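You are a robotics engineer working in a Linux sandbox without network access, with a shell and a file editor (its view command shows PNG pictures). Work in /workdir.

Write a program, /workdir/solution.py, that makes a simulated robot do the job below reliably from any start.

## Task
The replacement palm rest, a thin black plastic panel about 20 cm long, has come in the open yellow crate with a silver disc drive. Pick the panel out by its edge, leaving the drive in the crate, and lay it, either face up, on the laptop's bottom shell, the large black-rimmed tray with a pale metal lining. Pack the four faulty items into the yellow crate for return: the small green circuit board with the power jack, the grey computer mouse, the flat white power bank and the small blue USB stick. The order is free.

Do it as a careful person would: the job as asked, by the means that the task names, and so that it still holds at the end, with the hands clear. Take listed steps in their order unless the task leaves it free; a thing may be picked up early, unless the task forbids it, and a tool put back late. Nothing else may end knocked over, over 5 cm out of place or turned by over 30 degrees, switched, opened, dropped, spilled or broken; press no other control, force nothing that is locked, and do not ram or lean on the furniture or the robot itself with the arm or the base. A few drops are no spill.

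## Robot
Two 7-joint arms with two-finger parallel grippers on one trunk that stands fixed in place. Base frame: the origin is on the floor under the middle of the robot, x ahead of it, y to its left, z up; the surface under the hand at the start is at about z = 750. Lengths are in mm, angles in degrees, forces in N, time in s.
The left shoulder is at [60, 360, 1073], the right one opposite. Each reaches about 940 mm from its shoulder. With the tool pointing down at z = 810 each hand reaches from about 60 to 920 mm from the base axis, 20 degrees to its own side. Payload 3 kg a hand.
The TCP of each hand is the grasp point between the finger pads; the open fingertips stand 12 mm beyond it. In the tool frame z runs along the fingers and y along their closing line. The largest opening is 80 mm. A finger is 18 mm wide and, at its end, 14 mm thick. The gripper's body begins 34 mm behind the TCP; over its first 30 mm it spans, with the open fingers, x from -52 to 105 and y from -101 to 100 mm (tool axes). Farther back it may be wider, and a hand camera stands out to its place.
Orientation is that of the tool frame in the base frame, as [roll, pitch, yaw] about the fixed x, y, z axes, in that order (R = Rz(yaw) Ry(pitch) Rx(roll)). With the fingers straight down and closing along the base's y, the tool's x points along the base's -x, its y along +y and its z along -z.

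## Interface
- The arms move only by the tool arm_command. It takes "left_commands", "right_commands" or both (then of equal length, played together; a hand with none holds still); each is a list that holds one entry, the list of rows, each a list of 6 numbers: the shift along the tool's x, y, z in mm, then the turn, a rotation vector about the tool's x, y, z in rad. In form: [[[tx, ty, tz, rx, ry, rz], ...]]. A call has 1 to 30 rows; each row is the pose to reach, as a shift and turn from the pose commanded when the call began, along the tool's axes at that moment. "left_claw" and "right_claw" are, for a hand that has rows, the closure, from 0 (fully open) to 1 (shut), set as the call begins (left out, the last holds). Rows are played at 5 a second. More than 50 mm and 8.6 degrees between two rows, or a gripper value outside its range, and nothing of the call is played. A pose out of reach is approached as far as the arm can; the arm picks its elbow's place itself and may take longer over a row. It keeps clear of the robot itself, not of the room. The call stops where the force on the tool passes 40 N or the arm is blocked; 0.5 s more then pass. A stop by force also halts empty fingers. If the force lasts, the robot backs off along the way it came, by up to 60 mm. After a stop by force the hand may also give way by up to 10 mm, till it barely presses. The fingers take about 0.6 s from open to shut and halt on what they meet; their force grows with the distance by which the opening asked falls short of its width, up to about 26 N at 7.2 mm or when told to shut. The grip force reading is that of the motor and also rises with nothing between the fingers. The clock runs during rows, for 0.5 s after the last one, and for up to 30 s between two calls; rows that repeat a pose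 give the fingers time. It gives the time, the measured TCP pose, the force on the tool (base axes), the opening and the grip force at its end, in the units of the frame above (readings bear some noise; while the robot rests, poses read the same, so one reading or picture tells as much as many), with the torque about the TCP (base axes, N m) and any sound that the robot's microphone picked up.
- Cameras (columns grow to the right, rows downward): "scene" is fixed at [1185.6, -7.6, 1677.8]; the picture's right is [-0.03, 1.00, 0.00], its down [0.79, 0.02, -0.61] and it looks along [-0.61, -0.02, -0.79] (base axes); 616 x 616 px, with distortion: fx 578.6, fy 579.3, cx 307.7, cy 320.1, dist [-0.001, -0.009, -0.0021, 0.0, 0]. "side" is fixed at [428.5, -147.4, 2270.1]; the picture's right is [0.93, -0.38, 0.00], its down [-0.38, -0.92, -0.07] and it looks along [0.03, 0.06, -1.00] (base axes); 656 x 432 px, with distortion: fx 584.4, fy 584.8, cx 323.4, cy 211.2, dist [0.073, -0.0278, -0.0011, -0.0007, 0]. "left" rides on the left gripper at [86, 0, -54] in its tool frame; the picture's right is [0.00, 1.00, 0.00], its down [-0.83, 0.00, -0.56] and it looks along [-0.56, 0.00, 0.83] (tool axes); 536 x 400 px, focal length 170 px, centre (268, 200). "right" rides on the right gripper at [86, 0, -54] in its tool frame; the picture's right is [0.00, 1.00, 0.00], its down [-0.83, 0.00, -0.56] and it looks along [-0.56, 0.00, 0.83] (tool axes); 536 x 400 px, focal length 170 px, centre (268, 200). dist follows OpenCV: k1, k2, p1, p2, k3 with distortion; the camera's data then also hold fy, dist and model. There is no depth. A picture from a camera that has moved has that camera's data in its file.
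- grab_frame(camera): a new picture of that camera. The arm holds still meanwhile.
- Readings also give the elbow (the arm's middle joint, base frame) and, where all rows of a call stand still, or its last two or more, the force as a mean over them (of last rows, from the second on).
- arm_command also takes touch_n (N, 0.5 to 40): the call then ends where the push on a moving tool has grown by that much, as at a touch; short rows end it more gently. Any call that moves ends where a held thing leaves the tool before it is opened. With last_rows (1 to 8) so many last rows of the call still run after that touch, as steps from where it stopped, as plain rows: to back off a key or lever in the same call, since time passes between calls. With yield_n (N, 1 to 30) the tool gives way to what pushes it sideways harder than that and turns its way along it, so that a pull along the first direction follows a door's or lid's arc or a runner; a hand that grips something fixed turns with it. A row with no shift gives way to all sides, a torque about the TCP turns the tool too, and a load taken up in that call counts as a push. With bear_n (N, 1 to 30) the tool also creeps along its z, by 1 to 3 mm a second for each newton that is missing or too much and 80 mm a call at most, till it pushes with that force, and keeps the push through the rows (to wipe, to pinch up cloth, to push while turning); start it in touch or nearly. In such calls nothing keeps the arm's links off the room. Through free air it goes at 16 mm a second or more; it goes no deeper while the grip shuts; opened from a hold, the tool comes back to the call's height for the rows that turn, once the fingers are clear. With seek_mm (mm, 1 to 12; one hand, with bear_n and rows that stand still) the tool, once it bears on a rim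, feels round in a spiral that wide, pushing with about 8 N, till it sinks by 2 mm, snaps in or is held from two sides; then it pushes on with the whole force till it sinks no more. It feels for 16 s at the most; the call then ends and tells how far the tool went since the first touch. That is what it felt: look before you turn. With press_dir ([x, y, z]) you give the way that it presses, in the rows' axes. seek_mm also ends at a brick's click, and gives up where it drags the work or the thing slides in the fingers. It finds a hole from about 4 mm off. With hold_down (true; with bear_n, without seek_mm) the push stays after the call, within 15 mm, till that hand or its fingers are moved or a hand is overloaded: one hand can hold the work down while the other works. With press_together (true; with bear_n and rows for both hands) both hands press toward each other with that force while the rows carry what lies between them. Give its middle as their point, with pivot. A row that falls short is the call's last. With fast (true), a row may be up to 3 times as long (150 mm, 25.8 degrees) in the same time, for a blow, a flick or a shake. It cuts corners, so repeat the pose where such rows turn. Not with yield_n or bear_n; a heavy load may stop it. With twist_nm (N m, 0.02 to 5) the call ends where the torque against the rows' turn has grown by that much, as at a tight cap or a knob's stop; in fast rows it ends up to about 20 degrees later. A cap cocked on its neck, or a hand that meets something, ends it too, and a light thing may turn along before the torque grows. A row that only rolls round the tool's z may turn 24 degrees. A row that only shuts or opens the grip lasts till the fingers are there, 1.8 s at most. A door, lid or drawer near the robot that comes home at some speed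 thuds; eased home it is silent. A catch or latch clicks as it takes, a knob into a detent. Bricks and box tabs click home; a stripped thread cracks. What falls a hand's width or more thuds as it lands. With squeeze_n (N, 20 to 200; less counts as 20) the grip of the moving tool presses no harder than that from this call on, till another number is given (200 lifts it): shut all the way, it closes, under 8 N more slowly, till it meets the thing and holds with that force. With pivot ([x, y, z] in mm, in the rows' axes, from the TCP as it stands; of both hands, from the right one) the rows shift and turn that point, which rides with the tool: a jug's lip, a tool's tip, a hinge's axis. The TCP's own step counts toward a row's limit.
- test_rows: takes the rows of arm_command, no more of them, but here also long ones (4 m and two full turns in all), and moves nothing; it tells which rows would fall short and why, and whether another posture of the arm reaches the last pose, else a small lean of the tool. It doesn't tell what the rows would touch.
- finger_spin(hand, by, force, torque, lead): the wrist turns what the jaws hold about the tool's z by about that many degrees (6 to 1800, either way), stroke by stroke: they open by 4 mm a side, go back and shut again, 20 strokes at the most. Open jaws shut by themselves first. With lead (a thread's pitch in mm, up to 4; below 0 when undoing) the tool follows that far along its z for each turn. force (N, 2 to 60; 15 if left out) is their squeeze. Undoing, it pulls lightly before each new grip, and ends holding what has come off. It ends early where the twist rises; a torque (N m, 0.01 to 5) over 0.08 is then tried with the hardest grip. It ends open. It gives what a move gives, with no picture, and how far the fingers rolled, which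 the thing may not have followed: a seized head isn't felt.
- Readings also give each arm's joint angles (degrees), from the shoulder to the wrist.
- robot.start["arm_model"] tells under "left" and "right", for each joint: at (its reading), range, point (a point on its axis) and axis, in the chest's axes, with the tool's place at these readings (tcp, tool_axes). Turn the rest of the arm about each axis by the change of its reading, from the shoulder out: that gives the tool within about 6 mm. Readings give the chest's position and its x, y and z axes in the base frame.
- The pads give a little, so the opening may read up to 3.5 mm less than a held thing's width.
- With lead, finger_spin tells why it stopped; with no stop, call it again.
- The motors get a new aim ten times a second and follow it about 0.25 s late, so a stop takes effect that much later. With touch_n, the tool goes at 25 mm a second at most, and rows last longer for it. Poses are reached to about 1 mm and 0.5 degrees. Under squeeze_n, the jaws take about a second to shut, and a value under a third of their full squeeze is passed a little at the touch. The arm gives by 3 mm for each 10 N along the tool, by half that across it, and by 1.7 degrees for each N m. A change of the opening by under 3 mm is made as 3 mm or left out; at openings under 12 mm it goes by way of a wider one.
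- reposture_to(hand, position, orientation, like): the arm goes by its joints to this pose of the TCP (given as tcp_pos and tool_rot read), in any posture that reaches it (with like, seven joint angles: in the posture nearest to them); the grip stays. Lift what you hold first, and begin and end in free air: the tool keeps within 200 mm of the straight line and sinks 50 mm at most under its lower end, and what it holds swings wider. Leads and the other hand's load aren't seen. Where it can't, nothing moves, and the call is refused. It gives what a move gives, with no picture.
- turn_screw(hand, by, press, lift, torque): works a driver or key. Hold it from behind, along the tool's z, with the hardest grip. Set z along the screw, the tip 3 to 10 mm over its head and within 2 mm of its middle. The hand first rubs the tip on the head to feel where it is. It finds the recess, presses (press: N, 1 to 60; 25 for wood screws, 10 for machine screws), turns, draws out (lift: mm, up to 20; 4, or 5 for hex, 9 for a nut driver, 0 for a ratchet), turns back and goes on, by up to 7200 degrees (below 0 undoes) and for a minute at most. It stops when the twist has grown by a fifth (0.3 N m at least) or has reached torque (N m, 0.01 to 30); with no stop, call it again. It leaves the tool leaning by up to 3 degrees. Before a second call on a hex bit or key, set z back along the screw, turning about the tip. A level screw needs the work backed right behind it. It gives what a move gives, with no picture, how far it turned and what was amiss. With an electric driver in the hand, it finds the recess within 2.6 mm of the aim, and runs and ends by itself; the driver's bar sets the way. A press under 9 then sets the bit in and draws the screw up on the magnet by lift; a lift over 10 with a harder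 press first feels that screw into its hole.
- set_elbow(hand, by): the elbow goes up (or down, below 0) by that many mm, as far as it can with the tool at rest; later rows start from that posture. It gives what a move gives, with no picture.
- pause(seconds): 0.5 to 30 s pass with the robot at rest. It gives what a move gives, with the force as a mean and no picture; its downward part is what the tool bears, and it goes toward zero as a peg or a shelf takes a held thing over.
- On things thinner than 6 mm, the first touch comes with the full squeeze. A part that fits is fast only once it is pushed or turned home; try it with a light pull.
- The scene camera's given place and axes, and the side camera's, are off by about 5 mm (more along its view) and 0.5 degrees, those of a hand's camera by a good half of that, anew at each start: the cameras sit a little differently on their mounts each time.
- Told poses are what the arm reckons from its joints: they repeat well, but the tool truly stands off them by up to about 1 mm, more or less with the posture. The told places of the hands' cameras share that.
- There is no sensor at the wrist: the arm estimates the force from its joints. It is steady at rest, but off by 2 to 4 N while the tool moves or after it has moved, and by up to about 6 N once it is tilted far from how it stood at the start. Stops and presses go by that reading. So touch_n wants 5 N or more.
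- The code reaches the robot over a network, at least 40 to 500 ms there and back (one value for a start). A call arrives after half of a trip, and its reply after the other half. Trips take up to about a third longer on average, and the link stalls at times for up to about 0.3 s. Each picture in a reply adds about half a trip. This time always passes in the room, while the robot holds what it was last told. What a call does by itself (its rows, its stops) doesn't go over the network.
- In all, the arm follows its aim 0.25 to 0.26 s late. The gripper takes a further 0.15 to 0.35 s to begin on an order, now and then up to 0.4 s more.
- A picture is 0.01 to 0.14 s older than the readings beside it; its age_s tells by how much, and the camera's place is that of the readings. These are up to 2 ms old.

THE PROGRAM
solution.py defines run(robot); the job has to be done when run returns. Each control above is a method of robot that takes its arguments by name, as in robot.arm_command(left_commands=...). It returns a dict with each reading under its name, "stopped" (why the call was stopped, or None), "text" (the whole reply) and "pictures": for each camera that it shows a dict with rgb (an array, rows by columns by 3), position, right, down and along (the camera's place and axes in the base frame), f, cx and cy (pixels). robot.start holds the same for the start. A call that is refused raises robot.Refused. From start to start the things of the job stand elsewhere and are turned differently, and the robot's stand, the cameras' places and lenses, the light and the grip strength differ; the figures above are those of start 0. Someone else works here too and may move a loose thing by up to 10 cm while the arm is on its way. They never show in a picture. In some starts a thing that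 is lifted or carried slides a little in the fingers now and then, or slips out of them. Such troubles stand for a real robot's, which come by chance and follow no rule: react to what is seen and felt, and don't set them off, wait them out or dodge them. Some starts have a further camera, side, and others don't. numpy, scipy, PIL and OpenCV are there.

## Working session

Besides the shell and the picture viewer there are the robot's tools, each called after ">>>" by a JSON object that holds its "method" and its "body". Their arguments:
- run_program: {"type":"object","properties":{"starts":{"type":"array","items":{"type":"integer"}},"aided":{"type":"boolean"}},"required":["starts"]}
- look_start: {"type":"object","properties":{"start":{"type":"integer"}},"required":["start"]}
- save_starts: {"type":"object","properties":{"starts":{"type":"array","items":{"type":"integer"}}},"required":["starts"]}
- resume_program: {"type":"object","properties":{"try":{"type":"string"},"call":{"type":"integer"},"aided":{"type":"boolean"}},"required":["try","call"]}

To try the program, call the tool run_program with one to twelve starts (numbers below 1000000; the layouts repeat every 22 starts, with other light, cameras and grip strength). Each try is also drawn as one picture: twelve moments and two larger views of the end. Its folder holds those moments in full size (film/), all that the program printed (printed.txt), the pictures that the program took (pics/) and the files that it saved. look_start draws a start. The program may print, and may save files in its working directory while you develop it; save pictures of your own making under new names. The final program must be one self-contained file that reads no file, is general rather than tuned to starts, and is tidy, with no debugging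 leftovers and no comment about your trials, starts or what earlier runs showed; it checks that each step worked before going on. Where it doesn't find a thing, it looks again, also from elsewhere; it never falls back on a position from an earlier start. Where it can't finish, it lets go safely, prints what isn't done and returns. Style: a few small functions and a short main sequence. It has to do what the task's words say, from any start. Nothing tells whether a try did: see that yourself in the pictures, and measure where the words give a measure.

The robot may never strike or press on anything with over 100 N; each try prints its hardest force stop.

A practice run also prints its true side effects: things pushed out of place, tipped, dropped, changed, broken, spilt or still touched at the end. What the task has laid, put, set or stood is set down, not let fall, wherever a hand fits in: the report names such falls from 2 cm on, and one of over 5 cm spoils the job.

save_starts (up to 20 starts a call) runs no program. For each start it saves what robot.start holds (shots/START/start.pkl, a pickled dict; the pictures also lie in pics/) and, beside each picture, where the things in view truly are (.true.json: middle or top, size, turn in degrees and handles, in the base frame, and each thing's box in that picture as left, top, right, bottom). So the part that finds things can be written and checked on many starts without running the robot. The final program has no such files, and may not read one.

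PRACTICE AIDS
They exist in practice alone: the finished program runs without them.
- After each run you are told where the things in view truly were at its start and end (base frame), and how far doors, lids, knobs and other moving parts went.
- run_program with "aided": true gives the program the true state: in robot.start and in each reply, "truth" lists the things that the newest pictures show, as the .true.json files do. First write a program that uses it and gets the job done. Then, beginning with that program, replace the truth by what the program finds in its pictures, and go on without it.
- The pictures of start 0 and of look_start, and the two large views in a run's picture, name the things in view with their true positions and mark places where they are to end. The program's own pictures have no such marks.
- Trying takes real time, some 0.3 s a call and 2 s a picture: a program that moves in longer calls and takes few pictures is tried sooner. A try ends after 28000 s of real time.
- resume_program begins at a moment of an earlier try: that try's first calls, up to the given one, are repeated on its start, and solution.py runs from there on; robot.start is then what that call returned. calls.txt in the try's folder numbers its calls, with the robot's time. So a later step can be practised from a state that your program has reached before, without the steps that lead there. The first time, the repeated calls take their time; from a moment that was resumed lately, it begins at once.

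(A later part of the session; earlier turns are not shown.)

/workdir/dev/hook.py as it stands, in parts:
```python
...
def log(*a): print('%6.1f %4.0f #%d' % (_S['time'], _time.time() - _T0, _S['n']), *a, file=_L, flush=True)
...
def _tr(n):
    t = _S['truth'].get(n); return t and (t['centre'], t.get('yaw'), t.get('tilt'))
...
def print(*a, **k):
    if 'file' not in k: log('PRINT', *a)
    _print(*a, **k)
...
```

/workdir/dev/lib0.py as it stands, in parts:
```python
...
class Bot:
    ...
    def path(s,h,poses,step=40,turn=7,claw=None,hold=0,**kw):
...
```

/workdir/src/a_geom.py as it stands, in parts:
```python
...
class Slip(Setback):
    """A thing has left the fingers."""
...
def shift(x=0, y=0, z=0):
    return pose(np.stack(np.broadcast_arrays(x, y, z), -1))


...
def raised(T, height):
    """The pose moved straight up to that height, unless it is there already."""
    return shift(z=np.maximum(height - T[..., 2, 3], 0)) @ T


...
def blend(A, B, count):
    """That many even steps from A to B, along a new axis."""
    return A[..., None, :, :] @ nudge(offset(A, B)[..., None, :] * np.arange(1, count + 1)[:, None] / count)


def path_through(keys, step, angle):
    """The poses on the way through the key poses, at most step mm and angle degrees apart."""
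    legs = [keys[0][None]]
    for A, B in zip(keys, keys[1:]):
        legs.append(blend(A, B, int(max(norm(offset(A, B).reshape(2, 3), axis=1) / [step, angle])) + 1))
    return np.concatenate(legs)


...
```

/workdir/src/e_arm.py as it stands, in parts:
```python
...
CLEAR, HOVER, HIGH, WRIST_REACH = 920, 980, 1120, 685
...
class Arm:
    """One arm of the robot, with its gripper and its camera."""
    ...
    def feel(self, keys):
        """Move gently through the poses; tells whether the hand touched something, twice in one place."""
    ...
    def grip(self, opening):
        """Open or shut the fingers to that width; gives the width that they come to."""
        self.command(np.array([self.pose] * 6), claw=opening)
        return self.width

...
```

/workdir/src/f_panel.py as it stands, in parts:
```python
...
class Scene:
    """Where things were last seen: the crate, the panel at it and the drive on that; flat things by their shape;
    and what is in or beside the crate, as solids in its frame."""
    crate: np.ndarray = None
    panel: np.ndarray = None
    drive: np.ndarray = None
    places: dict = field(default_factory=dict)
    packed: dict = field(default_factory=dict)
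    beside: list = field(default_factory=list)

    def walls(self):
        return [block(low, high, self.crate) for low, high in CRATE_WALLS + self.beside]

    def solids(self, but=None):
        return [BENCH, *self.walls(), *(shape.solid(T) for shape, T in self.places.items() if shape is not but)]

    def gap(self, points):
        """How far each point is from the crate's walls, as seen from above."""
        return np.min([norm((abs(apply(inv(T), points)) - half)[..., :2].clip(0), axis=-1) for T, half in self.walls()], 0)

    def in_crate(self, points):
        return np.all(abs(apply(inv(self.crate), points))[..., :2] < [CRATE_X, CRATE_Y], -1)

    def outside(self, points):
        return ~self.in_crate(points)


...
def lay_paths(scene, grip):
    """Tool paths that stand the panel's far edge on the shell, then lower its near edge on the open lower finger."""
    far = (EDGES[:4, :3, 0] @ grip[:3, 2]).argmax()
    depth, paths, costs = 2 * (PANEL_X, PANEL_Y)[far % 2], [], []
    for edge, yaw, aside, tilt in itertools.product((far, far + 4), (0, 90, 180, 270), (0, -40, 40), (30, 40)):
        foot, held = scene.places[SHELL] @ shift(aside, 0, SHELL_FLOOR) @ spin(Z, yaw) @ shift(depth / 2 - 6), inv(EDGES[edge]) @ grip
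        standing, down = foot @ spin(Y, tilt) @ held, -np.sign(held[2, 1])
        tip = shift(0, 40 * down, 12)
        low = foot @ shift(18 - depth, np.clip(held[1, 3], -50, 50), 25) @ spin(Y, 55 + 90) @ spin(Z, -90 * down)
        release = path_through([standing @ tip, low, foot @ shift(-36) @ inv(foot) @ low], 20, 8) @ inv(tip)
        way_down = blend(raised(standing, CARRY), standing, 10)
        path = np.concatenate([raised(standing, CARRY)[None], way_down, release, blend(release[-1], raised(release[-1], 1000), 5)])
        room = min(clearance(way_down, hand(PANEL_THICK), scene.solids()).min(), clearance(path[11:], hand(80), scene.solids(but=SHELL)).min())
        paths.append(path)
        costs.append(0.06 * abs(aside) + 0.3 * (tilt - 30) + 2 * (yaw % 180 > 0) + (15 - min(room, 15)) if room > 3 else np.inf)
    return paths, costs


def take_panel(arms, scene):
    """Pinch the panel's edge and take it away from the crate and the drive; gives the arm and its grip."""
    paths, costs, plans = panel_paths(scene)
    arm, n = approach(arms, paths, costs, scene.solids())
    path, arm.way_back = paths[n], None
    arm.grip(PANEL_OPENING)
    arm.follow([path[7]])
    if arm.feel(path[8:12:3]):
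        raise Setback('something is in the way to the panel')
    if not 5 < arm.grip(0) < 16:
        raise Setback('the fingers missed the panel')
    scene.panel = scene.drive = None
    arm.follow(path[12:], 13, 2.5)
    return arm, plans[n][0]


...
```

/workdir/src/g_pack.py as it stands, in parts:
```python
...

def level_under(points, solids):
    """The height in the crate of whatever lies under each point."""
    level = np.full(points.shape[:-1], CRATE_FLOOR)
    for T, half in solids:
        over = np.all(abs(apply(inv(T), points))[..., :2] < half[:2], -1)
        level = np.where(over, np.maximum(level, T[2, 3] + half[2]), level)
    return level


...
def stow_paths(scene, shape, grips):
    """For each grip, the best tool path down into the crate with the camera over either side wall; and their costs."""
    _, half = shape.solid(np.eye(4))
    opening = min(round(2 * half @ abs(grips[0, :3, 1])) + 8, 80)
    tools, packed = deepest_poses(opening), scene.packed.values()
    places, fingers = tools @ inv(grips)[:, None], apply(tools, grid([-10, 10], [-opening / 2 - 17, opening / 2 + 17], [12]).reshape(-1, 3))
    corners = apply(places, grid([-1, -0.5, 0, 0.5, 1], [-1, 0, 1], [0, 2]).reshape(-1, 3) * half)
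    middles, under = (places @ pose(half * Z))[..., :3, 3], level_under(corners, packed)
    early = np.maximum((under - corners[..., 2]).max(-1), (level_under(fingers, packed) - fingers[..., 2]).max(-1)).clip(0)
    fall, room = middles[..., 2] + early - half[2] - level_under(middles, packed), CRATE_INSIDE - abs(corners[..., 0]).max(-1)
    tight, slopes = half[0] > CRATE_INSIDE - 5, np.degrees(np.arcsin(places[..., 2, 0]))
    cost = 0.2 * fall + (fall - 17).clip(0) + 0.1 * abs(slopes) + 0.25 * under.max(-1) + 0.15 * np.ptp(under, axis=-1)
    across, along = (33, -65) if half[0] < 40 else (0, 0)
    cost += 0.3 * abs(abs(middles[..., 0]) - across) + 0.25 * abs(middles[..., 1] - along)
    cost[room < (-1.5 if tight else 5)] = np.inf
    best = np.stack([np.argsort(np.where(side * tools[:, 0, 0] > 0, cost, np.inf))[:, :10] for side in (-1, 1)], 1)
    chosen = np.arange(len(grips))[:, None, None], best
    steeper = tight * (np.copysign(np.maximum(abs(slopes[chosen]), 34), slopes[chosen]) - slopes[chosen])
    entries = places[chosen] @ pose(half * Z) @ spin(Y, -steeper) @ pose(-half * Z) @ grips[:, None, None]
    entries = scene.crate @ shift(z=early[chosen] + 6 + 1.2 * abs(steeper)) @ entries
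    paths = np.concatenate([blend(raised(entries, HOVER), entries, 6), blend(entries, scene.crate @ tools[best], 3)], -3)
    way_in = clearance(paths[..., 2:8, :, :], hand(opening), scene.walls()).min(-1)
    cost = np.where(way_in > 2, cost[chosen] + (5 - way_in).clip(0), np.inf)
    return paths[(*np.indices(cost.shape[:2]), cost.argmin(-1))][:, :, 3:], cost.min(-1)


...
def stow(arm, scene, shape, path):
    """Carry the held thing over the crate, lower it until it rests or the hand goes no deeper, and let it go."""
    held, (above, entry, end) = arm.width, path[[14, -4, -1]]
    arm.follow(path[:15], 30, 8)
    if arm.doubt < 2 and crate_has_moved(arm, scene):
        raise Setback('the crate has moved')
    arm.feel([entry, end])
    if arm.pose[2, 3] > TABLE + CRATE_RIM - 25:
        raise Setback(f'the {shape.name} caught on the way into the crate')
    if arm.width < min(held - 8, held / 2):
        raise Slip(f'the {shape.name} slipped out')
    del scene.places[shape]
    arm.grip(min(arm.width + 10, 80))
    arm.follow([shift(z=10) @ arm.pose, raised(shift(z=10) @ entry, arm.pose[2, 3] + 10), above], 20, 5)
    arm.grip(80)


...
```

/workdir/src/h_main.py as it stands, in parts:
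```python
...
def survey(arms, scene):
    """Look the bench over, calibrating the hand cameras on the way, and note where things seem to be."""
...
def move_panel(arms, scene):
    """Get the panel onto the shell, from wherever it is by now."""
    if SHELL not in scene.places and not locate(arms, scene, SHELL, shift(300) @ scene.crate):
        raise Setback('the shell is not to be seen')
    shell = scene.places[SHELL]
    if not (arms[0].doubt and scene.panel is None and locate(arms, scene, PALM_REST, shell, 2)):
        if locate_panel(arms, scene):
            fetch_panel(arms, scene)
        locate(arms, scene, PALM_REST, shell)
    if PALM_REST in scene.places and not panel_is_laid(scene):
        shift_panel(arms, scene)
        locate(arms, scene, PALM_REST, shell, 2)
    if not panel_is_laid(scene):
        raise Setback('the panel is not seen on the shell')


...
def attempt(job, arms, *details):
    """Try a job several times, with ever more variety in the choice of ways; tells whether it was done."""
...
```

View /workdir/runs/023_start0/film.png

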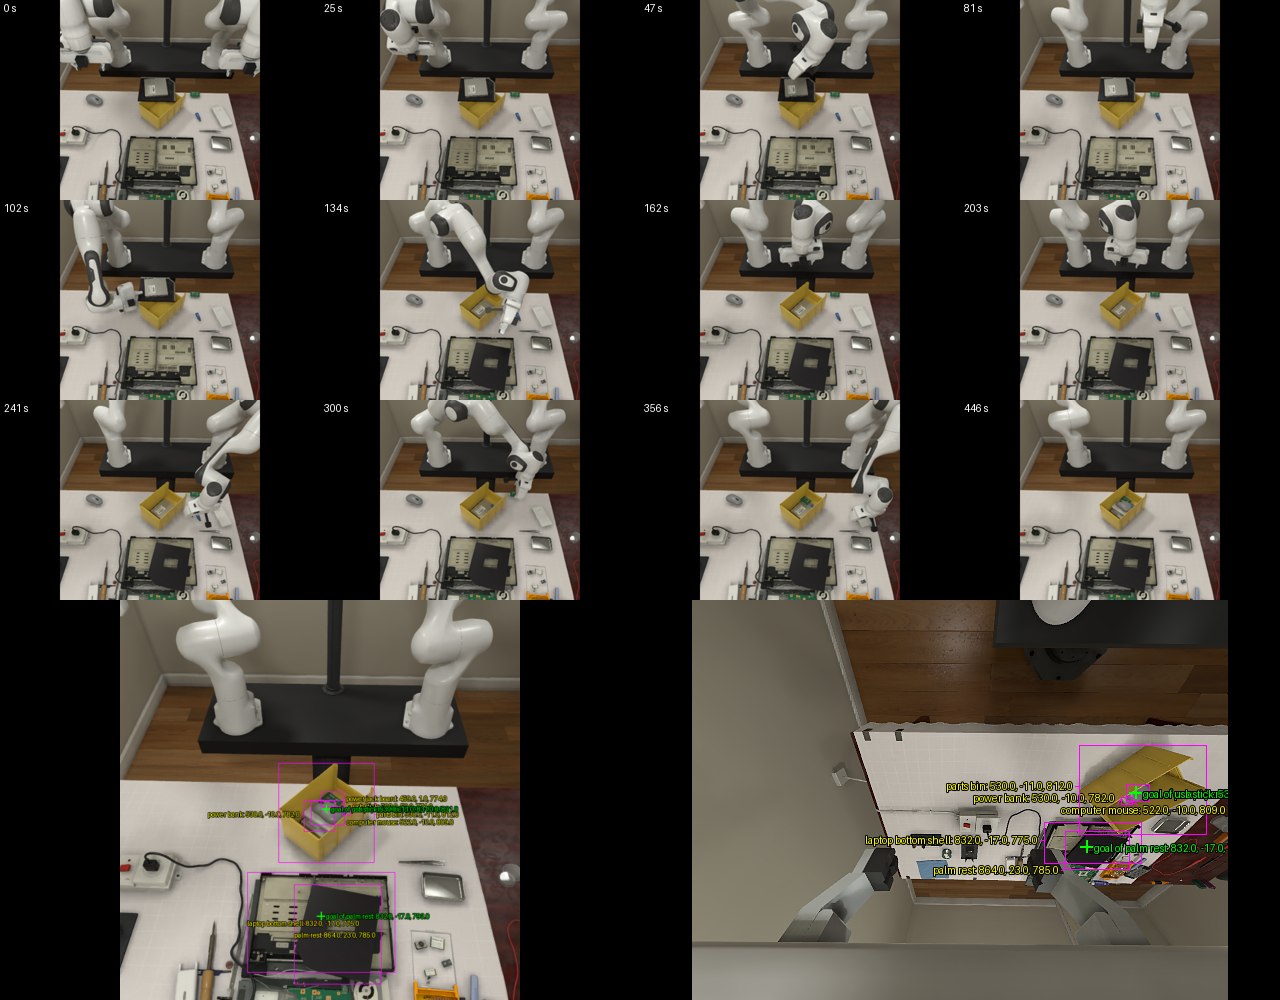

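```bash
cd /workdir; dev/lg 023_start0 | awk '$1>95 && $1<200' | grep -v best_ways | cut -c1-160 | sed 's/q \[[^]]*\]//' | head -50; python - <<'E'
def sub(f,a,b):
    s=open(f).read(); assert s.count(a)==1,(f,a,s.count(a)); open(f,'w').write(s.replace(a,b))
f='src/g_pack.py'
sub(f,'''def level_under(points, solids):
    """The height in the crate of whatever lies under each point."""''','''def level_under(points, solids, margin=0):
    """The height in the crate of whatever lies under each point, or within a margin of it."""''')
sub(f,"[..., :2] < half[:2], -1)","[..., :2] < half[:2] + margin, -1)")
sub(f,'''    entries = scene.crate @ shift(z=early[chosen] + 6 + 1.2 * abs(steeper)) @ entries
    paths = np.concatenate([blend(raised(entries, HOVER), entries, 6), blend(entries, scene.crate @ tools[best], 3)], -3)
''','''    spare = np.maximum(early[chosen], (level_under(corners[chosen], packed, 10) - corners[chosen][..., 2]).max(-1)) + 6
    entries, ends = scene.crate @ shift(z=spare + 1.2 * abs(steeper)) @ entries, scene.crate @ tools[best]
    paths = np.concatenate([blend(raised(entries, HOVER), entries, 6), blend(entries, shift(z=spare) @ ends, 2), ends[..., None, :, :]], -3)
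''')
sub(f,"held, (above, entry, end) = arm.width, path[[14, -4, -1]]","held, (above, entry, level, end) = arm.width, path[[14, -4, -2, -1]]")
sub(f,"arm.feel([entry, end])","arm.feel([entry, level, end])")
sub('src/f_panel.py',"0.06 * abs(aside) + 0.3 * (tilt - 30)","0.15 * abs(aside) + 0.3 * (tilt - 30)")
E
```

```text
 95.5 108 #39 arm r 6 [ 517.7 -179.5 908.9] [ 90. -0. -160.] w 31.9 F [1.9, 0.3, -1.4]  
 99.2 111 #40 arm r 10 [ 503.5 -140.5 880. ] [ 90. 0. -160.] w 31.9 F [2.6, -2.6, -3]  
 101.9 115 #41 arm r 6 [ 503.5 -140.7 879.7] [ 90. 0. -160.] w 8.7 F [2.6, -2.7, -2.9]  
 101.9 115 #41 INHAND palm rest [ 10. 1.7 100.1] tilt 0
 108.0 124 #42 truth moved palm rest [460, -50, 881] -> [495, -48, 894] 139.0 6
 108.0 124 #42 truth moved disc drive [456, -58, 890] -> [488, -50, 904] 146.0 6
 108.0 124 #42 arm r 25 [ 469.9 -145. 902.4] [ 96. -2. 159.] w 8.9 F [0.1, -2.4, -2.9]  
 114.0 137 #43 truth moved palm rest [495, -48, 894] -> [511, -30, 849] 139.0 61
 114.0 137 #43 truth moved parts bin [524, -16, 812] -> [531, -10, 812] -130.0 0
 114.0 137 #43 truth moved disc drive [488, -50, 904] -> [537, 15, 805] 140.0 49
 114.0 137 #43 arm r 25 [514.3 -92.7 927.4] [149. -17. 149.] w 8.9 F [0.5, -0.2, -3.1]  
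 119.9 151 #44 truth moved disc drive [537, 15, 805] -> [524, 0, 760] 140.0 0
 119.9 151 #44 arm r 24 [ 475.9 -71.5 1105.3] [170. -6. 140.] w 8.9 F [1.6, 0.1, -2.6]  
 119.9 151 #44 take_panel (([ 45. , -90.3]), ([-0.3, 0.9]))
 125.1 160 #45 arm r 20 [ 765.9 69.9 1100.5] [-118. -10. -108.] w 8.9 F [1.8, 1.1, -0.6]  
 127.8 164 #46 truth moved palm rest [844, 27, 1054] -> [864, 23, 785] -101.0 178
 127.8 164 #46 arm r 6 [764.8 70. 916.4] [-118. -10. -108.] w 0.0 F [1.4, 0.3, 1.6]  row 6 (right hand): the held thing left the tool; 
 127.8 164 #46 PRINT Setback: the right arm was stopped: row 6 (right hand): the held thing left the tool; the commanded pose is now the measured one
 130.0 165 #47 arm r 6 [764.8 69.8 916.4] [-118. -10. -108.] w 0.0 F [1.3, 0.2, 1.4]  
 131.4 166 #48 arm r 2 [752.9 75.2 923.4] [-119. -10. -108.] w 0.0 F [0, 2.5, 1.5]  
 134.2 168 #49 arm r 6 [752.9 75.2 923.4] [-119. -10. -108.] w 80.0 F [0.1, 2.5, 1.5]  
 136.3 171 #50 arm r 5 [ 752.4 75.3 1074.5] [-119. -10. -108.] w 80.0 F [1.4, 2.1, -0.2]  
 140.4 176 #51 arm r 16 [ 466.5 -6.7 1073.1] [-180. -10. 170.] w 80.0 F [2.1, 0.9, 0.2]  
 142.5 178 #53 arm r 1 [ 466.8 -6.8 1082.2] [-180. -10. 170.] w 80.0 F [1.6, -0.6, -0.3]  
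 145.3 182 #54 arm r 9 [ 521.3 -15.3 1079.8] [ 180. -24. -130.] w 80.0 F [2.4, 0.3, 0.5]  
 148.9 186 #56 arm r 8 [ 529.5 -121.5 1079.7] [-180. -0. -85.] w 80.0 F [1.1, -0.7, -0.4]  
 152.5 190 #58 arm r 5 [ 530.5 -121.6 1239.4] [-180. -0. -85.] w 80.0 F [0.9, -0.4, -1]  
 157.3 195 #59 arm r 15 [ 328.9 -568.8 1238.9] [ 180. 0. -180.] w 80.0 F [2.3, -1.4, -1.7]  
 162.2 201 #60 arm l 19 [ 464.2 -25.7 1072.8] [ 180. -10. -170.] w 80.0 F [0.2, 1.2, -2]  
 164.3 204 #62 arm l 1 [ 464.2 -25.4 1081.4] [-180. -10. -170.] w 80.0 F [-0.6, 0.9, -2]  
 167.1 207 #63 arm l 9 [ 522.3 -17.2 1081.4] [180. -24. 130.] w 80.0 F [-0.5, 0.2, 0.7]  
 170.7 210 #65 arm l 8 [ 529.6 88.1 1078.2] [180. 0. 85.] w 80.0 F [-0.7, -0.4, -1]  
 170.7 212 #66 find_crate (([ 527.6, -10.8, 750. , 0. , 0. , -130.6]), (41.2), ([531, -10, 812], -130, 0))
 170.7 214 #66 find_panel (([743.1, 13.3, 821.1, 137.7, 0.5, -26.8]), (13.2), ([864, 23, 785], -101, 178))
 176.8 218 #67 arm l 8 [ 773.1 43.5 1014.7] [-180. -10. 43.] w 80.0 F [0, 0.4, -0.9]  
 180.8 222 #69 arm l 10 [ 626.7 108.5 1309.2] [180. -10. 43.] w 80.0 F [1.1, 2.3, 1.2]  
 184.5 225 #70 rep l 0 [ 330. 569.9 1309.6] [180. 0. 180.] w 80.0 F [1.1, -0.8, 0.1]  like [-38. -38. 0. 129. 0. 89. -38.] 
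 186.0 227 #71 arm l 2 [ 329.9 569.7 1239.9] [-180. -0. 180.] w 80.0 F [-1, 0.1, 1.4]  
 191.6 232 #72 arm r 23 [ 707.5 67.4 1006.1] [-180. -2. 128.] w 80.0 F [1.5, -0.9, -0.1]  
 191.6 235 #73 find_panel (([754.6, 26.9, 824.1, 2.6, -52.2, -1.3]), (15.1), ([864, 23, 785], -101, 178))
 197.6 241 #74 arm r 8 [723.2 -14.9 990.7] [-180. 0. 180.] w 80.0 F [1.4, 0.3, -0.5]  
 197.6 243 #75 find_flat_panel (([859., 28., 779., 168.]), 0.73, ([864, 23, 785], -101, 178), 'pic', 21)
```

```bash
cd /workdir; python - <<'E'
def sub(f,a,b):
    s=open(f).read(); assert s.count(a)==1,(f,a,s.count(a)); open(f,'w').write(s.replace(a,b))
sub('src/f_panel.py','''    beside: list = field(default_factory=list)
''','''    beside: list = field(default_factory=list)
    panel_taken: bool = False
''')
sub('src/f_panel.py','''    scene.panel = scene.drive = None
''','''    scene.panel_taken = True
''')
sub('src/h_main.py',"arms[0].doubt and scene.panel is None and locate","scene.panel_taken and locate")
E
cat > dev/expB.py <<'E'

_DROP = {456: ('take', 0.15), 465: ('take', 0.6), 478: ('take', 0.95), 375: ('travel', 0.3), 436: ('travel', 0.55), 285: ('take', 0.7), 328: ('travel', 0.5), 489: ('travel', 0.75), 405: ('take', 0.35), 337: ('travel', 0.45)}
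_follow = Arm.follow
def _f(self, keys, step=35, angle=7, **o):
    d = _S.get('drop')
    if d and self.claw == 0 and 5 < self.width < 16 and (step == 13 if d[0] == 'take' else step == 35 and norm((keys[-1] - self.pose)[:2, 3]) > 100):
        path = path_through([self.pose, *keys], step, angle)[1:]; _S['drop'] = None
        _follow(self, path[:max(int(len(path) * d[1]), 1)], step + 1, angle + 1); log('DROPPING', d, _tr('palm rest'))
        self.grip(80); self.grip(80); log('DROPPED', _tr('palm rest'), _tr('disc drive'))
        raise Slip('dropped on purpose')
    _follow(self, keys, step, angle, **o)
Arm.follow = _f
def _run(robot):
    arms, scene = [Arm(robot, 'left'), Arm(robot, 'right')], Scene()
    arms[0].other, arms[1].other = arms[::-1]
    survey(arms, scene)
    _S['drop'] = _DROP[round(_tr('computer mouse')[0][0])]
    print('laid', attempt(move_panel, arms, scene))
    attempt(check_drive, arms, scene)
E
./mk src/*.py dev/hook.py dev/expB.py
```

```text
(no output)
```

>>> {"method": "run_program", "body": {"starts": [22,46,47,48,53,51], "aided": true}}

```text
start 22: the program ran to its end; ended at 280 s after 110 calls; force stops 0; side effects: none; picture: runs/024_start22/film.png
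truly, at the start (base frame, mm): palm rest middle [460.0, -50.0, 881.0], turned 180.0 degrees; laptop bottom shell middle [831.0, -17.0, 775.0], turned 90.0 degrees; power bank middle [554.0, 332.0, 758.0], turned -73.0 degrees; parts bin middle [524.0, -16.0, 812.0], turned -130.0 degrees; power jack board middle [392.0, 188.0, 757.0], turned 86.0 degrees; computer mouse middle [456.0, -447.0, 769.0], turned -24.0 degrees; usb stick middle [561.0, 195.0, 754.0], turned 17.0 degrees; disc drive eject button middle [477.0, -123.0, 890.0], slid to -0.0 (shut 0.0, open 2.0); disc drive tray middle [452.0, -69.0, 889.0], slid to 0.0 (shut 0.0, open 95.0); disc drive middle [456.0, -58.0, 890.0], turned -173.0 degrees; tweezers leg middle [652.0, 253.0, 754.0], turned to -0.0 degrees (shut 0.0, open 6.0); tweezers middle [658.0, 256.0, 754.0], turned 90.0 degrees; soldering iron cord middle [832.0, -277.0, 777.0]; soldering iron plug middle [715.0, -470.0, 807.0], turned 90.0 degrees; steel parts dish middle [730.0, 300.0, 759.0], turned 86.0 degrees; small plastic cup middle [700.0, 480.0, 772.0], turned 90.0 degrees
truly, at the end (base frame, mm): palm rest middle [833.0, -3.0, 781.0], turned -1.0 degrees; laptop bottom shell middle [831.0, -17.0, 775.0], turned 90.0 degrees; power bank middle [554.0, 332.0, 758.0], turned -73.0 degrees; parts bin middle [525.0, -15.0, 812.0], turned -131.0 degrees; power jack board middle [392.0, 188.0, 757.0], turned 86.0 degrees; computer mouse middle [456.0, -447.0, 769.0], turned -24.0 degrees; usb stick middle [561.0, 195.0, 754.0], turned 17.0 degrees; disc drive middle [509.0, 2.0, 760.0], turned 140.0 degrees; disc drive tray middle [498.0, -2.0, 759.0], slid to 0.0 (shut 0.0, open 95.0); tweezers middle [658.0, 256.0, 754.0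], turned 90.0 degrees; tweezers leg middle [652.0, 253.0, 754.0], turned to -0.0 degrees (shut 0.0, open 6.0); laptop display middle [846.0, -31.0, 758.0], turned 90.0 degrees; steel parts dish middle [730.0, 300.0, 759.0], turned 86.0 degrees
truly, parts that move: disc drive eject button slides from 0 (shut) to 2 (open) mm: -0 at the start, -0 to -0 on the way, -0 at the end; disc drive tray slides from 0 (shut) to 95 (open) mm: 0 at the start, 0 to 0 on the way, 0 at the end; tweezers leg turns from 0 (shut) to 6 (open) degrees: -0 at the start, -0 to -0 on the way, -0 at the end; bench socket switch turns from -14 (shut) to 14 (open) degrees: -14 at the start, -14 to -14 on the way, -14 at the end; fan rotor turns from 0 (shut) to 360 (open) degrees: 0 at the start, 0 to 0 on the way, 0 at the end; hinge leaf turns from 0 (shut) to 175 (open) degrees: -0 at the start, -0 to -0 on the way, -0 at the end
Setback: dropped on purpose
laid True
sim 280 s, real 356 s

start 46: the program ran to its end; ended at 237 s after 108 calls; force stops 0; side effects: none; picture: runs/024_start46/film.png
truly, at the start (base frame, mm): palm rest middle [360.0, -50.0, 881.0], turned 180.0 degrees; laptop bottom shell middle [731.0, -17.0, 775.0], turned 90.0 degrees; power bank middle [434.0, 476.0, 757.0], turned 99.0 degrees; parts bin middle [394.0, -112.0, 812.0], turned 118.0 degrees; power jack board middle [326.0, 148.0, 757.0], turned -44.0 degrees; computer mouse middle [465.0, -319.0, 769.0], turned 131.0 degrees; usb stick middle [514.0, 115.0, 754.0], turned -148.0 degrees; disc drive tray middle [352.0, -69.0, 889.0], slid to 0.0 (shut 0.0, open 95.0); disc drive middle [356.0, -58.0, 890.0], turned -173.0 degrees; tweezers leg middle [552.0, 253.0, 754.0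], turned to -0.0 degrees (shut 0.0, open 6.0); tweezers middle [558.0, 256.0, 754.0], turned 90.0 degrees; steel parts dish middle [630.0, 300.0, 759.0], turned 86.0 degrees; small plastic cup middle [600.0, 480.0, 772.0], turned 90.0 degrees; modem card middle [778.0, 265.0, 754.0], turned 78.0 degrees; laptop speaker middle [783.0, 224.0, 756.0], turned 105.0 degrees; foam swab middle [618.0, 534.0, 753.0], turned 1.0 degrees
truly, at the end (base frame, mm): palm rest middle [731.0, -6.0, 788.0], turned 1.0 degrees; laptop bottom shell middle [731.0, -17.0, 775.0], turned 90.0 degrees; power bank middle [434.0, 476.0, 757.0], turned 99.0 degrees; parts bin middle [396.0, -118.0, 812.0], turned 118.0 degrees; power jack board middle [326.0, 148.0, 757.0], turned -44.0 degrees; computer mouse middle [465.0, -319.0, 769.0], turned 131.0 degrees; usb stick middle [514.0, 115.0, 754.0], turned -148.0 degrees; disc drive middle [400.0, -113.0, 760.0], turned -152.0 degrees; disc drive tray middle [400.0, -125.0, 759.0], slid to 0.0 (shut 0.0, open 95.0); laptop display middle [746.0, -32.0, 758.0], turned 90.0 degrees; soldering iron cord middle [732.0, -277.0, 777.0]; tweezers middle [558.0, 256.0, 754.0], turned 90.0 degrees; tweezers leg middle [552.0, 253.0, 754.0], turned to -0.0 degrees (shut 0.0, open 6.0)
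truly, parts that move: disc drive tray slides from 0 (shut) to 95 (open) mm: 0 at the start, 0 to 0 on the way, 0 at the end; tweezers leg turns from 0 (shut) to 6 (open) degrees: -0 at the start, -0 to -0 on the way, -0 at the end; bit case lid turns from 0 (shut) to 180 (open) degrees: 180 at the start, 180 to 180 on the way, 180 at the end; bench socket switch turns from -14 (shut) to 14 (open) degrees: -14 at the start, -14 to -14 on the way, -14 at the end; fan rotor turns from 0 (shut) to 360 (open) degrees: 0 at the start, 0 to 0 on the way, 0 at the end; hinge leaf turns from 0 (shut) to 175 (open) degrees: -0 at the start, -0 to -0 on the way, -0 at the end
Setback: dropped on purpose
laid True
sim 237 s, real 335 s

start 47: the program ran to its end; ended at 247 s after 108 calls; force stops 0; side effects: none; picture: runs/024_start47/film.png
truly, at the start (base frame, mm): palm rest middle [460.0, 50.0, 881.0], turned -180.0 degrees; laptop bottom shell middle [831.0, 83.0, 775.0], turned 90.0 degrees; power bank middle [485.0, 436.0, 758.0], turned 167.0 degrees; parts bin middle [518.0, -41.0, 812.0], turned -4.0 degrees; power jack board middle [637.0, 182.0, 757.0], turned -179.0 degrees; computer mouse middle [478.0, -305.0, 769.0], turned 118.0 degrees; usb stick middle [602.0, 253.0, 754.0], turned -142.0 degrees; disc drive eject button middle [477.0, -23.0, 890.0], slid to -0.0 (shut 0.0, open 2.0); disc drive tray middle [452.0, 31.0, 889.0], slid to 0.0 (shut 0.0, open 95.0); disc drive middle [456.0, 42.0, 890.0], turned -173.0 degrees; soldering iron plug middle [715.0, -370.0, 807.0], turned 90.0 degrees; soldering iron cord middle [832.0, -177.0, 777.0]; tweezers leg middle [652.0, 353.0, 754.0], turned to -0.0 degrees (shut 0.0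, open 6.0); tweezers middle [658.0, 356.0, 754.0], turned 90.0 degrees; steel parts dish middle [730.0, 400.0, 759.0], turned 86.0 degrees; small plastic cup middle [700.0, 580.0, 772.0], turned 90.0 degrees
truly, at the end (base frame, mm): palm rest middle [831.0, 93.0, 783.0], turned -8.0 degrees; laptop bottom shell middle [831.0, 83.0, 775.0], turned 90.0 degrees; power bank middle [485.0, 436.0, 758.0], turned 167.0 degrees; parts bin middle [509.0, -40.0, 812.0], turned -4.0 degrees; power jack board middle [637.0, 182.0, 757.0], turned -179.0 degrees; computer mouse middle [478.0, -305.0, 769.0], turned 118.0 degrees; usb stick middle [602.0, 253.0, 754.0], turned -142.0 degrees; disc drive middle [506.0, -53.0, 760.0], turned 175.0 degrees; disc drive tray middle [500.0, -63.0, 759.0], slid to 0.0 (shut 0.0, open 95.0); soldering iron cord middle [832.0, -177.0, 777.0]; soldering iron plug middle [715.0, -370.0, 807.0], turned 90.0 degrees; laptop display middle [846.0, 69.0, 758.0], turned 90.0 degrees
truly, parts that move: disc drive eject button slides from 0 (shut) to 2 (open) mm: -0 at the start, -0 to -0 on the way, -0 at the end; disc drive tray slides from 0 (shut) to 95 (open) mm: 0 at the start, 0 to 0 on the way, 0 at the end; tweezers leg turns from 0 (shut) to 6 (open) degrees: -0 at the start, -0 to -0 on the way, -0 at the end; bench socket switch turns from -14 (shut) to 14 (open) degrees: -14 at the start, -14 to -14 on the way, -14 at the end; bit case lid turns from 0 (shut) to 180 (open) degrees: 180 at the start, 180 to 180 on the way, 180 at the end; fan rotor turns from 0 (shut) to 360 (open) degrees: 0 at the start, 0 to 0 on the way, 0 at the end; hinge leaf turns from 0 (shut) to 175 (open) degrees: -0 at the start, -0 to -0 on the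 way, -0 at the end
Setback: dropped on purpose
laid True
sim 247 s, real 352 s

start 48: the program ran to its end; ended at 369 s after 155 calls; force stops 0; side effects: disc drive tipped; picture: runs/024_start48/film.png
truly, at the start (base frame, mm): palm rest middle [360.0, -50.0, 881.0], turned 180.0 degrees; laptop bottom shell middle [731.0, -17.0, 775.0], turned 90.0 degrees; power bank middle [305.0, 483.0, 757.0], turned 167.0 degrees; parts bin middle [440.0, -77.0, 812.0], turned -163.0 degrees; power jack board middle [407.0, 142.0, 757.0], turned 132.0 degrees; computer mouse middle [375.0, -288.0, 769.0], turned -5.0 degrees; usb stick middle [352.0, 243.0, 754.0], turned -1.0 degrees; tweezers leg middle [552.0, 253.0, 754.0], turned to -0.0 degrees (shut 0.0, open 6.0); tweezers middle [558.0, 256.0, 754.0], turned 90.0 degrees; steel parts dish middle [630.0, 300.0, 759.0], turned 86.0 degrees; disc drive middle [356.0, -58.0, 890.0], turned -173.0 degrees; disc drive tray middle [352.0, -69.0, 889.0], slid to 0.0 (shut 0.0, open 95.0); small plastic cup middle [600.0, 480.0, 772.0], turned 90.0 degrees; soldering iron cord middle [732.0, -277.0, 777.0]; foam swab middle [618.0, 534.0, 753.0], turned 1.0 degrees; modem card middle [778.0, 265.0, 754.0], turned 78.0 degrees
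truly, at the end (base frame, mm): palm rest middle [743.0, -5.0, 800.0], turned -97.0 degrees; laptop bottom shell middle [732.0, -16.0, 775.0], turned 90.0 degrees; power bank middle [305.0, 483.0, 757.0], turned 167.0 degrees; parts bin middle [438.0, -77.0, 812.0], turned -162.0 degrees; power jack board middle [407.0, 142.0, 757.0], turned 132.0 degrees; computer mouse middle [375.0, -288.0, 769.0], turned -5.0 degrees; usb stick middle [352.0, 243.0, 754.0], turned -1.0 degrees; disc drive middle [585.0, -22.0, 783.0], turned 40.0 degrees; disc drive tray middle [594.0, -27.0, 787.0], slid to 0.0 (shut 0.0, open 95.0); laptop display middle [746.0, -31.0, 758.0], turned 90.0 degrees; tweezers middle [558.0, 256.0, 754.0], turned 90.0 degrees; tweezers leg middle [552.0, 253.0, 754.0], turned to -0.0 degrees (shut 0.0, open 6.0); soldering iron cord middle [732.0, -277.0, 777.0]
truly, parts that move: tweezers leg turns from 0 (shut) to 6 (open) degrees: -0 at the start, -0 to -0 on the way, -0 at the end; disc drive tray slides from 0 (shut) to 95 (open) mm: 0 at the start, 0 to 0 on the way, 0 at the end; bit case lid turns from 0 (shut) to 180 (open) degrees: 180 at the start, 180 to 180 on the way, 180 at the end; bench socket switch turns from -14 (shut) to 14 (open) degrees: -14 at the start, -14 to -14 on the way, -14 at the end; fan rotor turns from 0 (shut) to 360 (open) degrees: 0.1 at the start, 0.1 to 0.1 on the way, 0.1 at the end; board holder jaw slides from 0 (shut) to 60 (open) mm: -0 at the start, -0 to -0 on the way, -0 at the end; multimeter dial turns from 0 (shut) to 120 (open) degrees: 0 at the start, 0 to 0 on the way, 0 at the end
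Setback: the panel is not seen on the shell
laid True
The drive is not seen lying in the crate; it is left where it is.
sim 368 s, real 554 s

start 53: the program ran to its end; ended at 138 s after 63 calls; force stops 0; side effects: none; picture: runs/024_start53/film.png
truly, at the start (base frame, mm): palm rest middle [460.0, -50.0, 881.0], turned -180.0 degrees; laptop bottom shell middle [831.0, -17.0, 775.0], turned 90.0 degrees; power bank middle [441.0, 454.0, 757.0], turned -85.0 degrees; parts bin middle [445.0, -106.0, 812.0], turned -177.0 degrees; power jack board middle [398.0, 216.0, 757.0], turned -152.0 degrees; computer mouse middle [436.0, -336.0, 769.0], turned 24.0 degrees; usb stick middle [486.0, 163.0, 754.0], turned 20.0 degrees; disc drive tray middle [452.0, -69.0, 889.0], slid to 0.0 (shut 0.0, open 95.0); disc drive middle [456.0, -58.0, 890.0], turned -173.0 degrees; tweezers leg middle [652.0, 253.0, 754.0], turned to -0.0 degrees (shut 0.0, open 6.0); tweezers middle [658.0, 256.0, 754.0], turned 90.0 degrees; steel parts dish middle [730.0, 300.0, 759.0], turned 86.0 degrees; small plastic cup middle [700.0, 480.0, 772.0], turned 90.0 degrees
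truly, at the end (base frame, mm): palm rest middle [817.0, -30.0, 789.0], turned -83.0 degrees; laptop bottom shell middle [831.0, -18.0, 775.0], turned 90.0 degrees; power bank middle [441.0, 454.0, 757.0], turned -85.0 degrees; parts bin middle [439.0, -106.0, 812.0], turned -177.0 degrees; power jack board middle [398.0, 216.0, 757.0], turned -152.0 degrees; computer mouse middle [436.0, -336.0, 769.0], turned 24.0 degrees; usb stick middle [486.0, 163.0, 754.0], turned 20.0 degrees; disc drive middle [437.0, -119.0, 760.0], turned -177.0 degrees; disc drive tray middle [433.0, -130.0, 759.0], slid to 0.0 (shut 0.0, open 95.0); tweezers middle [658.0, 256.0, 754.0], turned 90.0 degrees
truly, parts that move: disc drive tray slides from 0 (shut) to 95 (open) mm: 0 at the start, 0 to 0 on the way, 0 at the end; tweezers leg turns from 0 (shut) to 6 (open) degrees: -0 at the start, -0 to -0 on the way, -0 at the end; bit case lid turns from 0 (shut) to 180 (open) degrees: 180 at the start, 180 to 180 on the way, 180 at the end; disc drive eject button slides from 0 (shut) to 2 (open) mm: -0 at the start, -0 to -0 on the way, -0 at the end; fan rotor turns from 0 (shut) to 360 (open) degrees: 0 at the start, 0 to 0 on the way, 0 at the end
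Setback: the left arm was stopped: stopped in row 5 (left hand): the held thing left the tool; the commanded pose is now the measured one
laid True
sim 138 s, real 213 s

start 51: the program ran to its end; ended at 827 s after 380 calls; force stops 0; side effects: palm rest is still touched; palm rest was dropped, not set down; picture: runs/024_start51/film.png
truly, at the start (base frame, mm): palm rest middle [310.0, -50.0, 881.0], turned -180.0 degrees; laptop bottom shell middle [681.0, -17.0, 775.0], turned 90.0 degrees; power bank middle [296.0, 521.0, 757.0], turned -162.0 degrees; parts bin middle [298.0, -131.0, 812.0], turned -2.0 degrees; power jack board middle [411.0, 189.0, 757.0], turned -165.0 degrees; computer mouse middle [337.0, -522.0, 769.0], turned -149.0 degrees; usb stick middle [366.0, 271.0, 754.0], turned 40.0 degrees; soldering iron cord middle [682.0, -277.0, 777.0]; laptop display middle [696.0, -31.0, 758.0], turned 90.0 degrees; disc drive middle [306.0, -58.0, 890.0], turned -173.0 degrees; disc drive tray middle [302.0, -69.0, 889.0], slid to 0.0 (shut 0.0, open 95.0); display hinge rail middle [741.0, -215.0, 754.0], turned 177.0 degrees; white aerial wire middle [808.0, -90.0, 762.0]; copper braid coil middle [793.0, -233.0, 752.0], turned 90.0 degrees; grey aerial wire middle [841.0, -96.0, 769.0]; tweezers leg middle [502.0, 253.0, 754.0], turned to -0.0 degrees (shut 0.0, open 6.0)
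truly, at the end (base frame, mm): palm rest middle [82.0, -116.0, 749.0], turned -124.0 degrees; laptop bottom shell middle [683.0, -18.0, 775.0], turned 90.0 degrees; power bank middle [296.0, 521.0, 757.0], turned -162.0 degrees; parts bin middle [293.0, -131.0, 812.0], turned -3.0 degrees; power jack board middle [411.0, 189.0, 757.0], turned -165.0 degrees; computer mouse middle [337.0, -522.0, 769.0], turned -149.0 degrees; usb stick middle [366.0, 271.0, 754.0], turned 40.0 degrees; disc drive middle [291.0, -143.0, 760.0], turned 177.0 degrees; disc drive tray middle [285.0, -153.0, 759.0], slid to 0.0 (shut 0.0, open 95.0)
truly, parts that move: disc drive tray slides from 0 (shut) to 95 (open) mm: 0 at the start, 0 to 0 on the way, 0 at the end; tweezers leg turns from 0 (shut) to 6 (open) degrees: -0 at the start, -0 to -0 on the way, -0 at the end; bit case lid turns from 0 (shut) to 180 (open) degrees: 180 at the start, 180 to 180 on the way, 180 at the end; bench socket switch turns from -14 (shut) to 14 (open) degrees: -14 at the start, -14 to -14 on the way, -14 at the end; fan rotor turns from 0 (shut) to 360 (open) degrees: 0 at the start, 0 to 0 on the way, 0 at the end; hinge leaf turns from 0 (shut) to 175 (open) degrees: -0 at the start, -0 to -0 on the way, -0 at the end; disc drive eject button slides from 0 (shut) to 2 (open) mm: -0 at the start, -0 to -0 on the way, -0 at the end; multimeter dial turns from 0 (shut) to 120 (open) degrees: 0 at the start, 0 to 0 on the way, 0 at the end
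Setback: the fingers missed the panel
Setback: the fingers missed the panel
Setback: the fingers missed the panel
Setback: the panel is not seen on the shell
Setback: the panel is not seen on the shell
Setback: the panel is not seen on the shell
Setback: the panel is not seen on the shell
laid False
sim 826 s, real 1436 s
```

```bash
cd /workdir; ls; ls runs 2>/dev/null | tail -20; cat dev/lg; cat mk; wc -l src/*.py
```

```text
dev
mk
pics
runs
shots
solution.py
src
start0
v
019_start5
019_start6
020_start13
020_start18
020_start22
020_start6
021_start22
021_start6
022_start22
022_start6
023_start0
023_start13
023_start18
023_start7
024_start22
024_start46
024_start47
024_start48
024_start51
024_start53
#!/bin/bash
# lg RUN [grep -v pattern]
sed 's/stopped in row/row/; s/: the force on the tool changed.*/ TOUCH/; s/np.float64//g; s/array//g; s/\.0\([],]\)/\1/g; s/  */ /g' /workdir/runs/$1/log.txt | grep -v -e 'best_ways (15' -e 'best_ways (1,' -e grab_frame -e 'drive tray' | cut -c1-190
#!/bin/bash
cd /workdir; cat "$@" > solution.py
  120 src/a_geom.py
   60 src/b_view.py
  172 src/c_find.py
  104 src/d_flat.py
  244 src/e_arm.py
  196 src/f_panel.py
  155 src/g_pack.py
  205 src/h_main.py
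 1256 total
```

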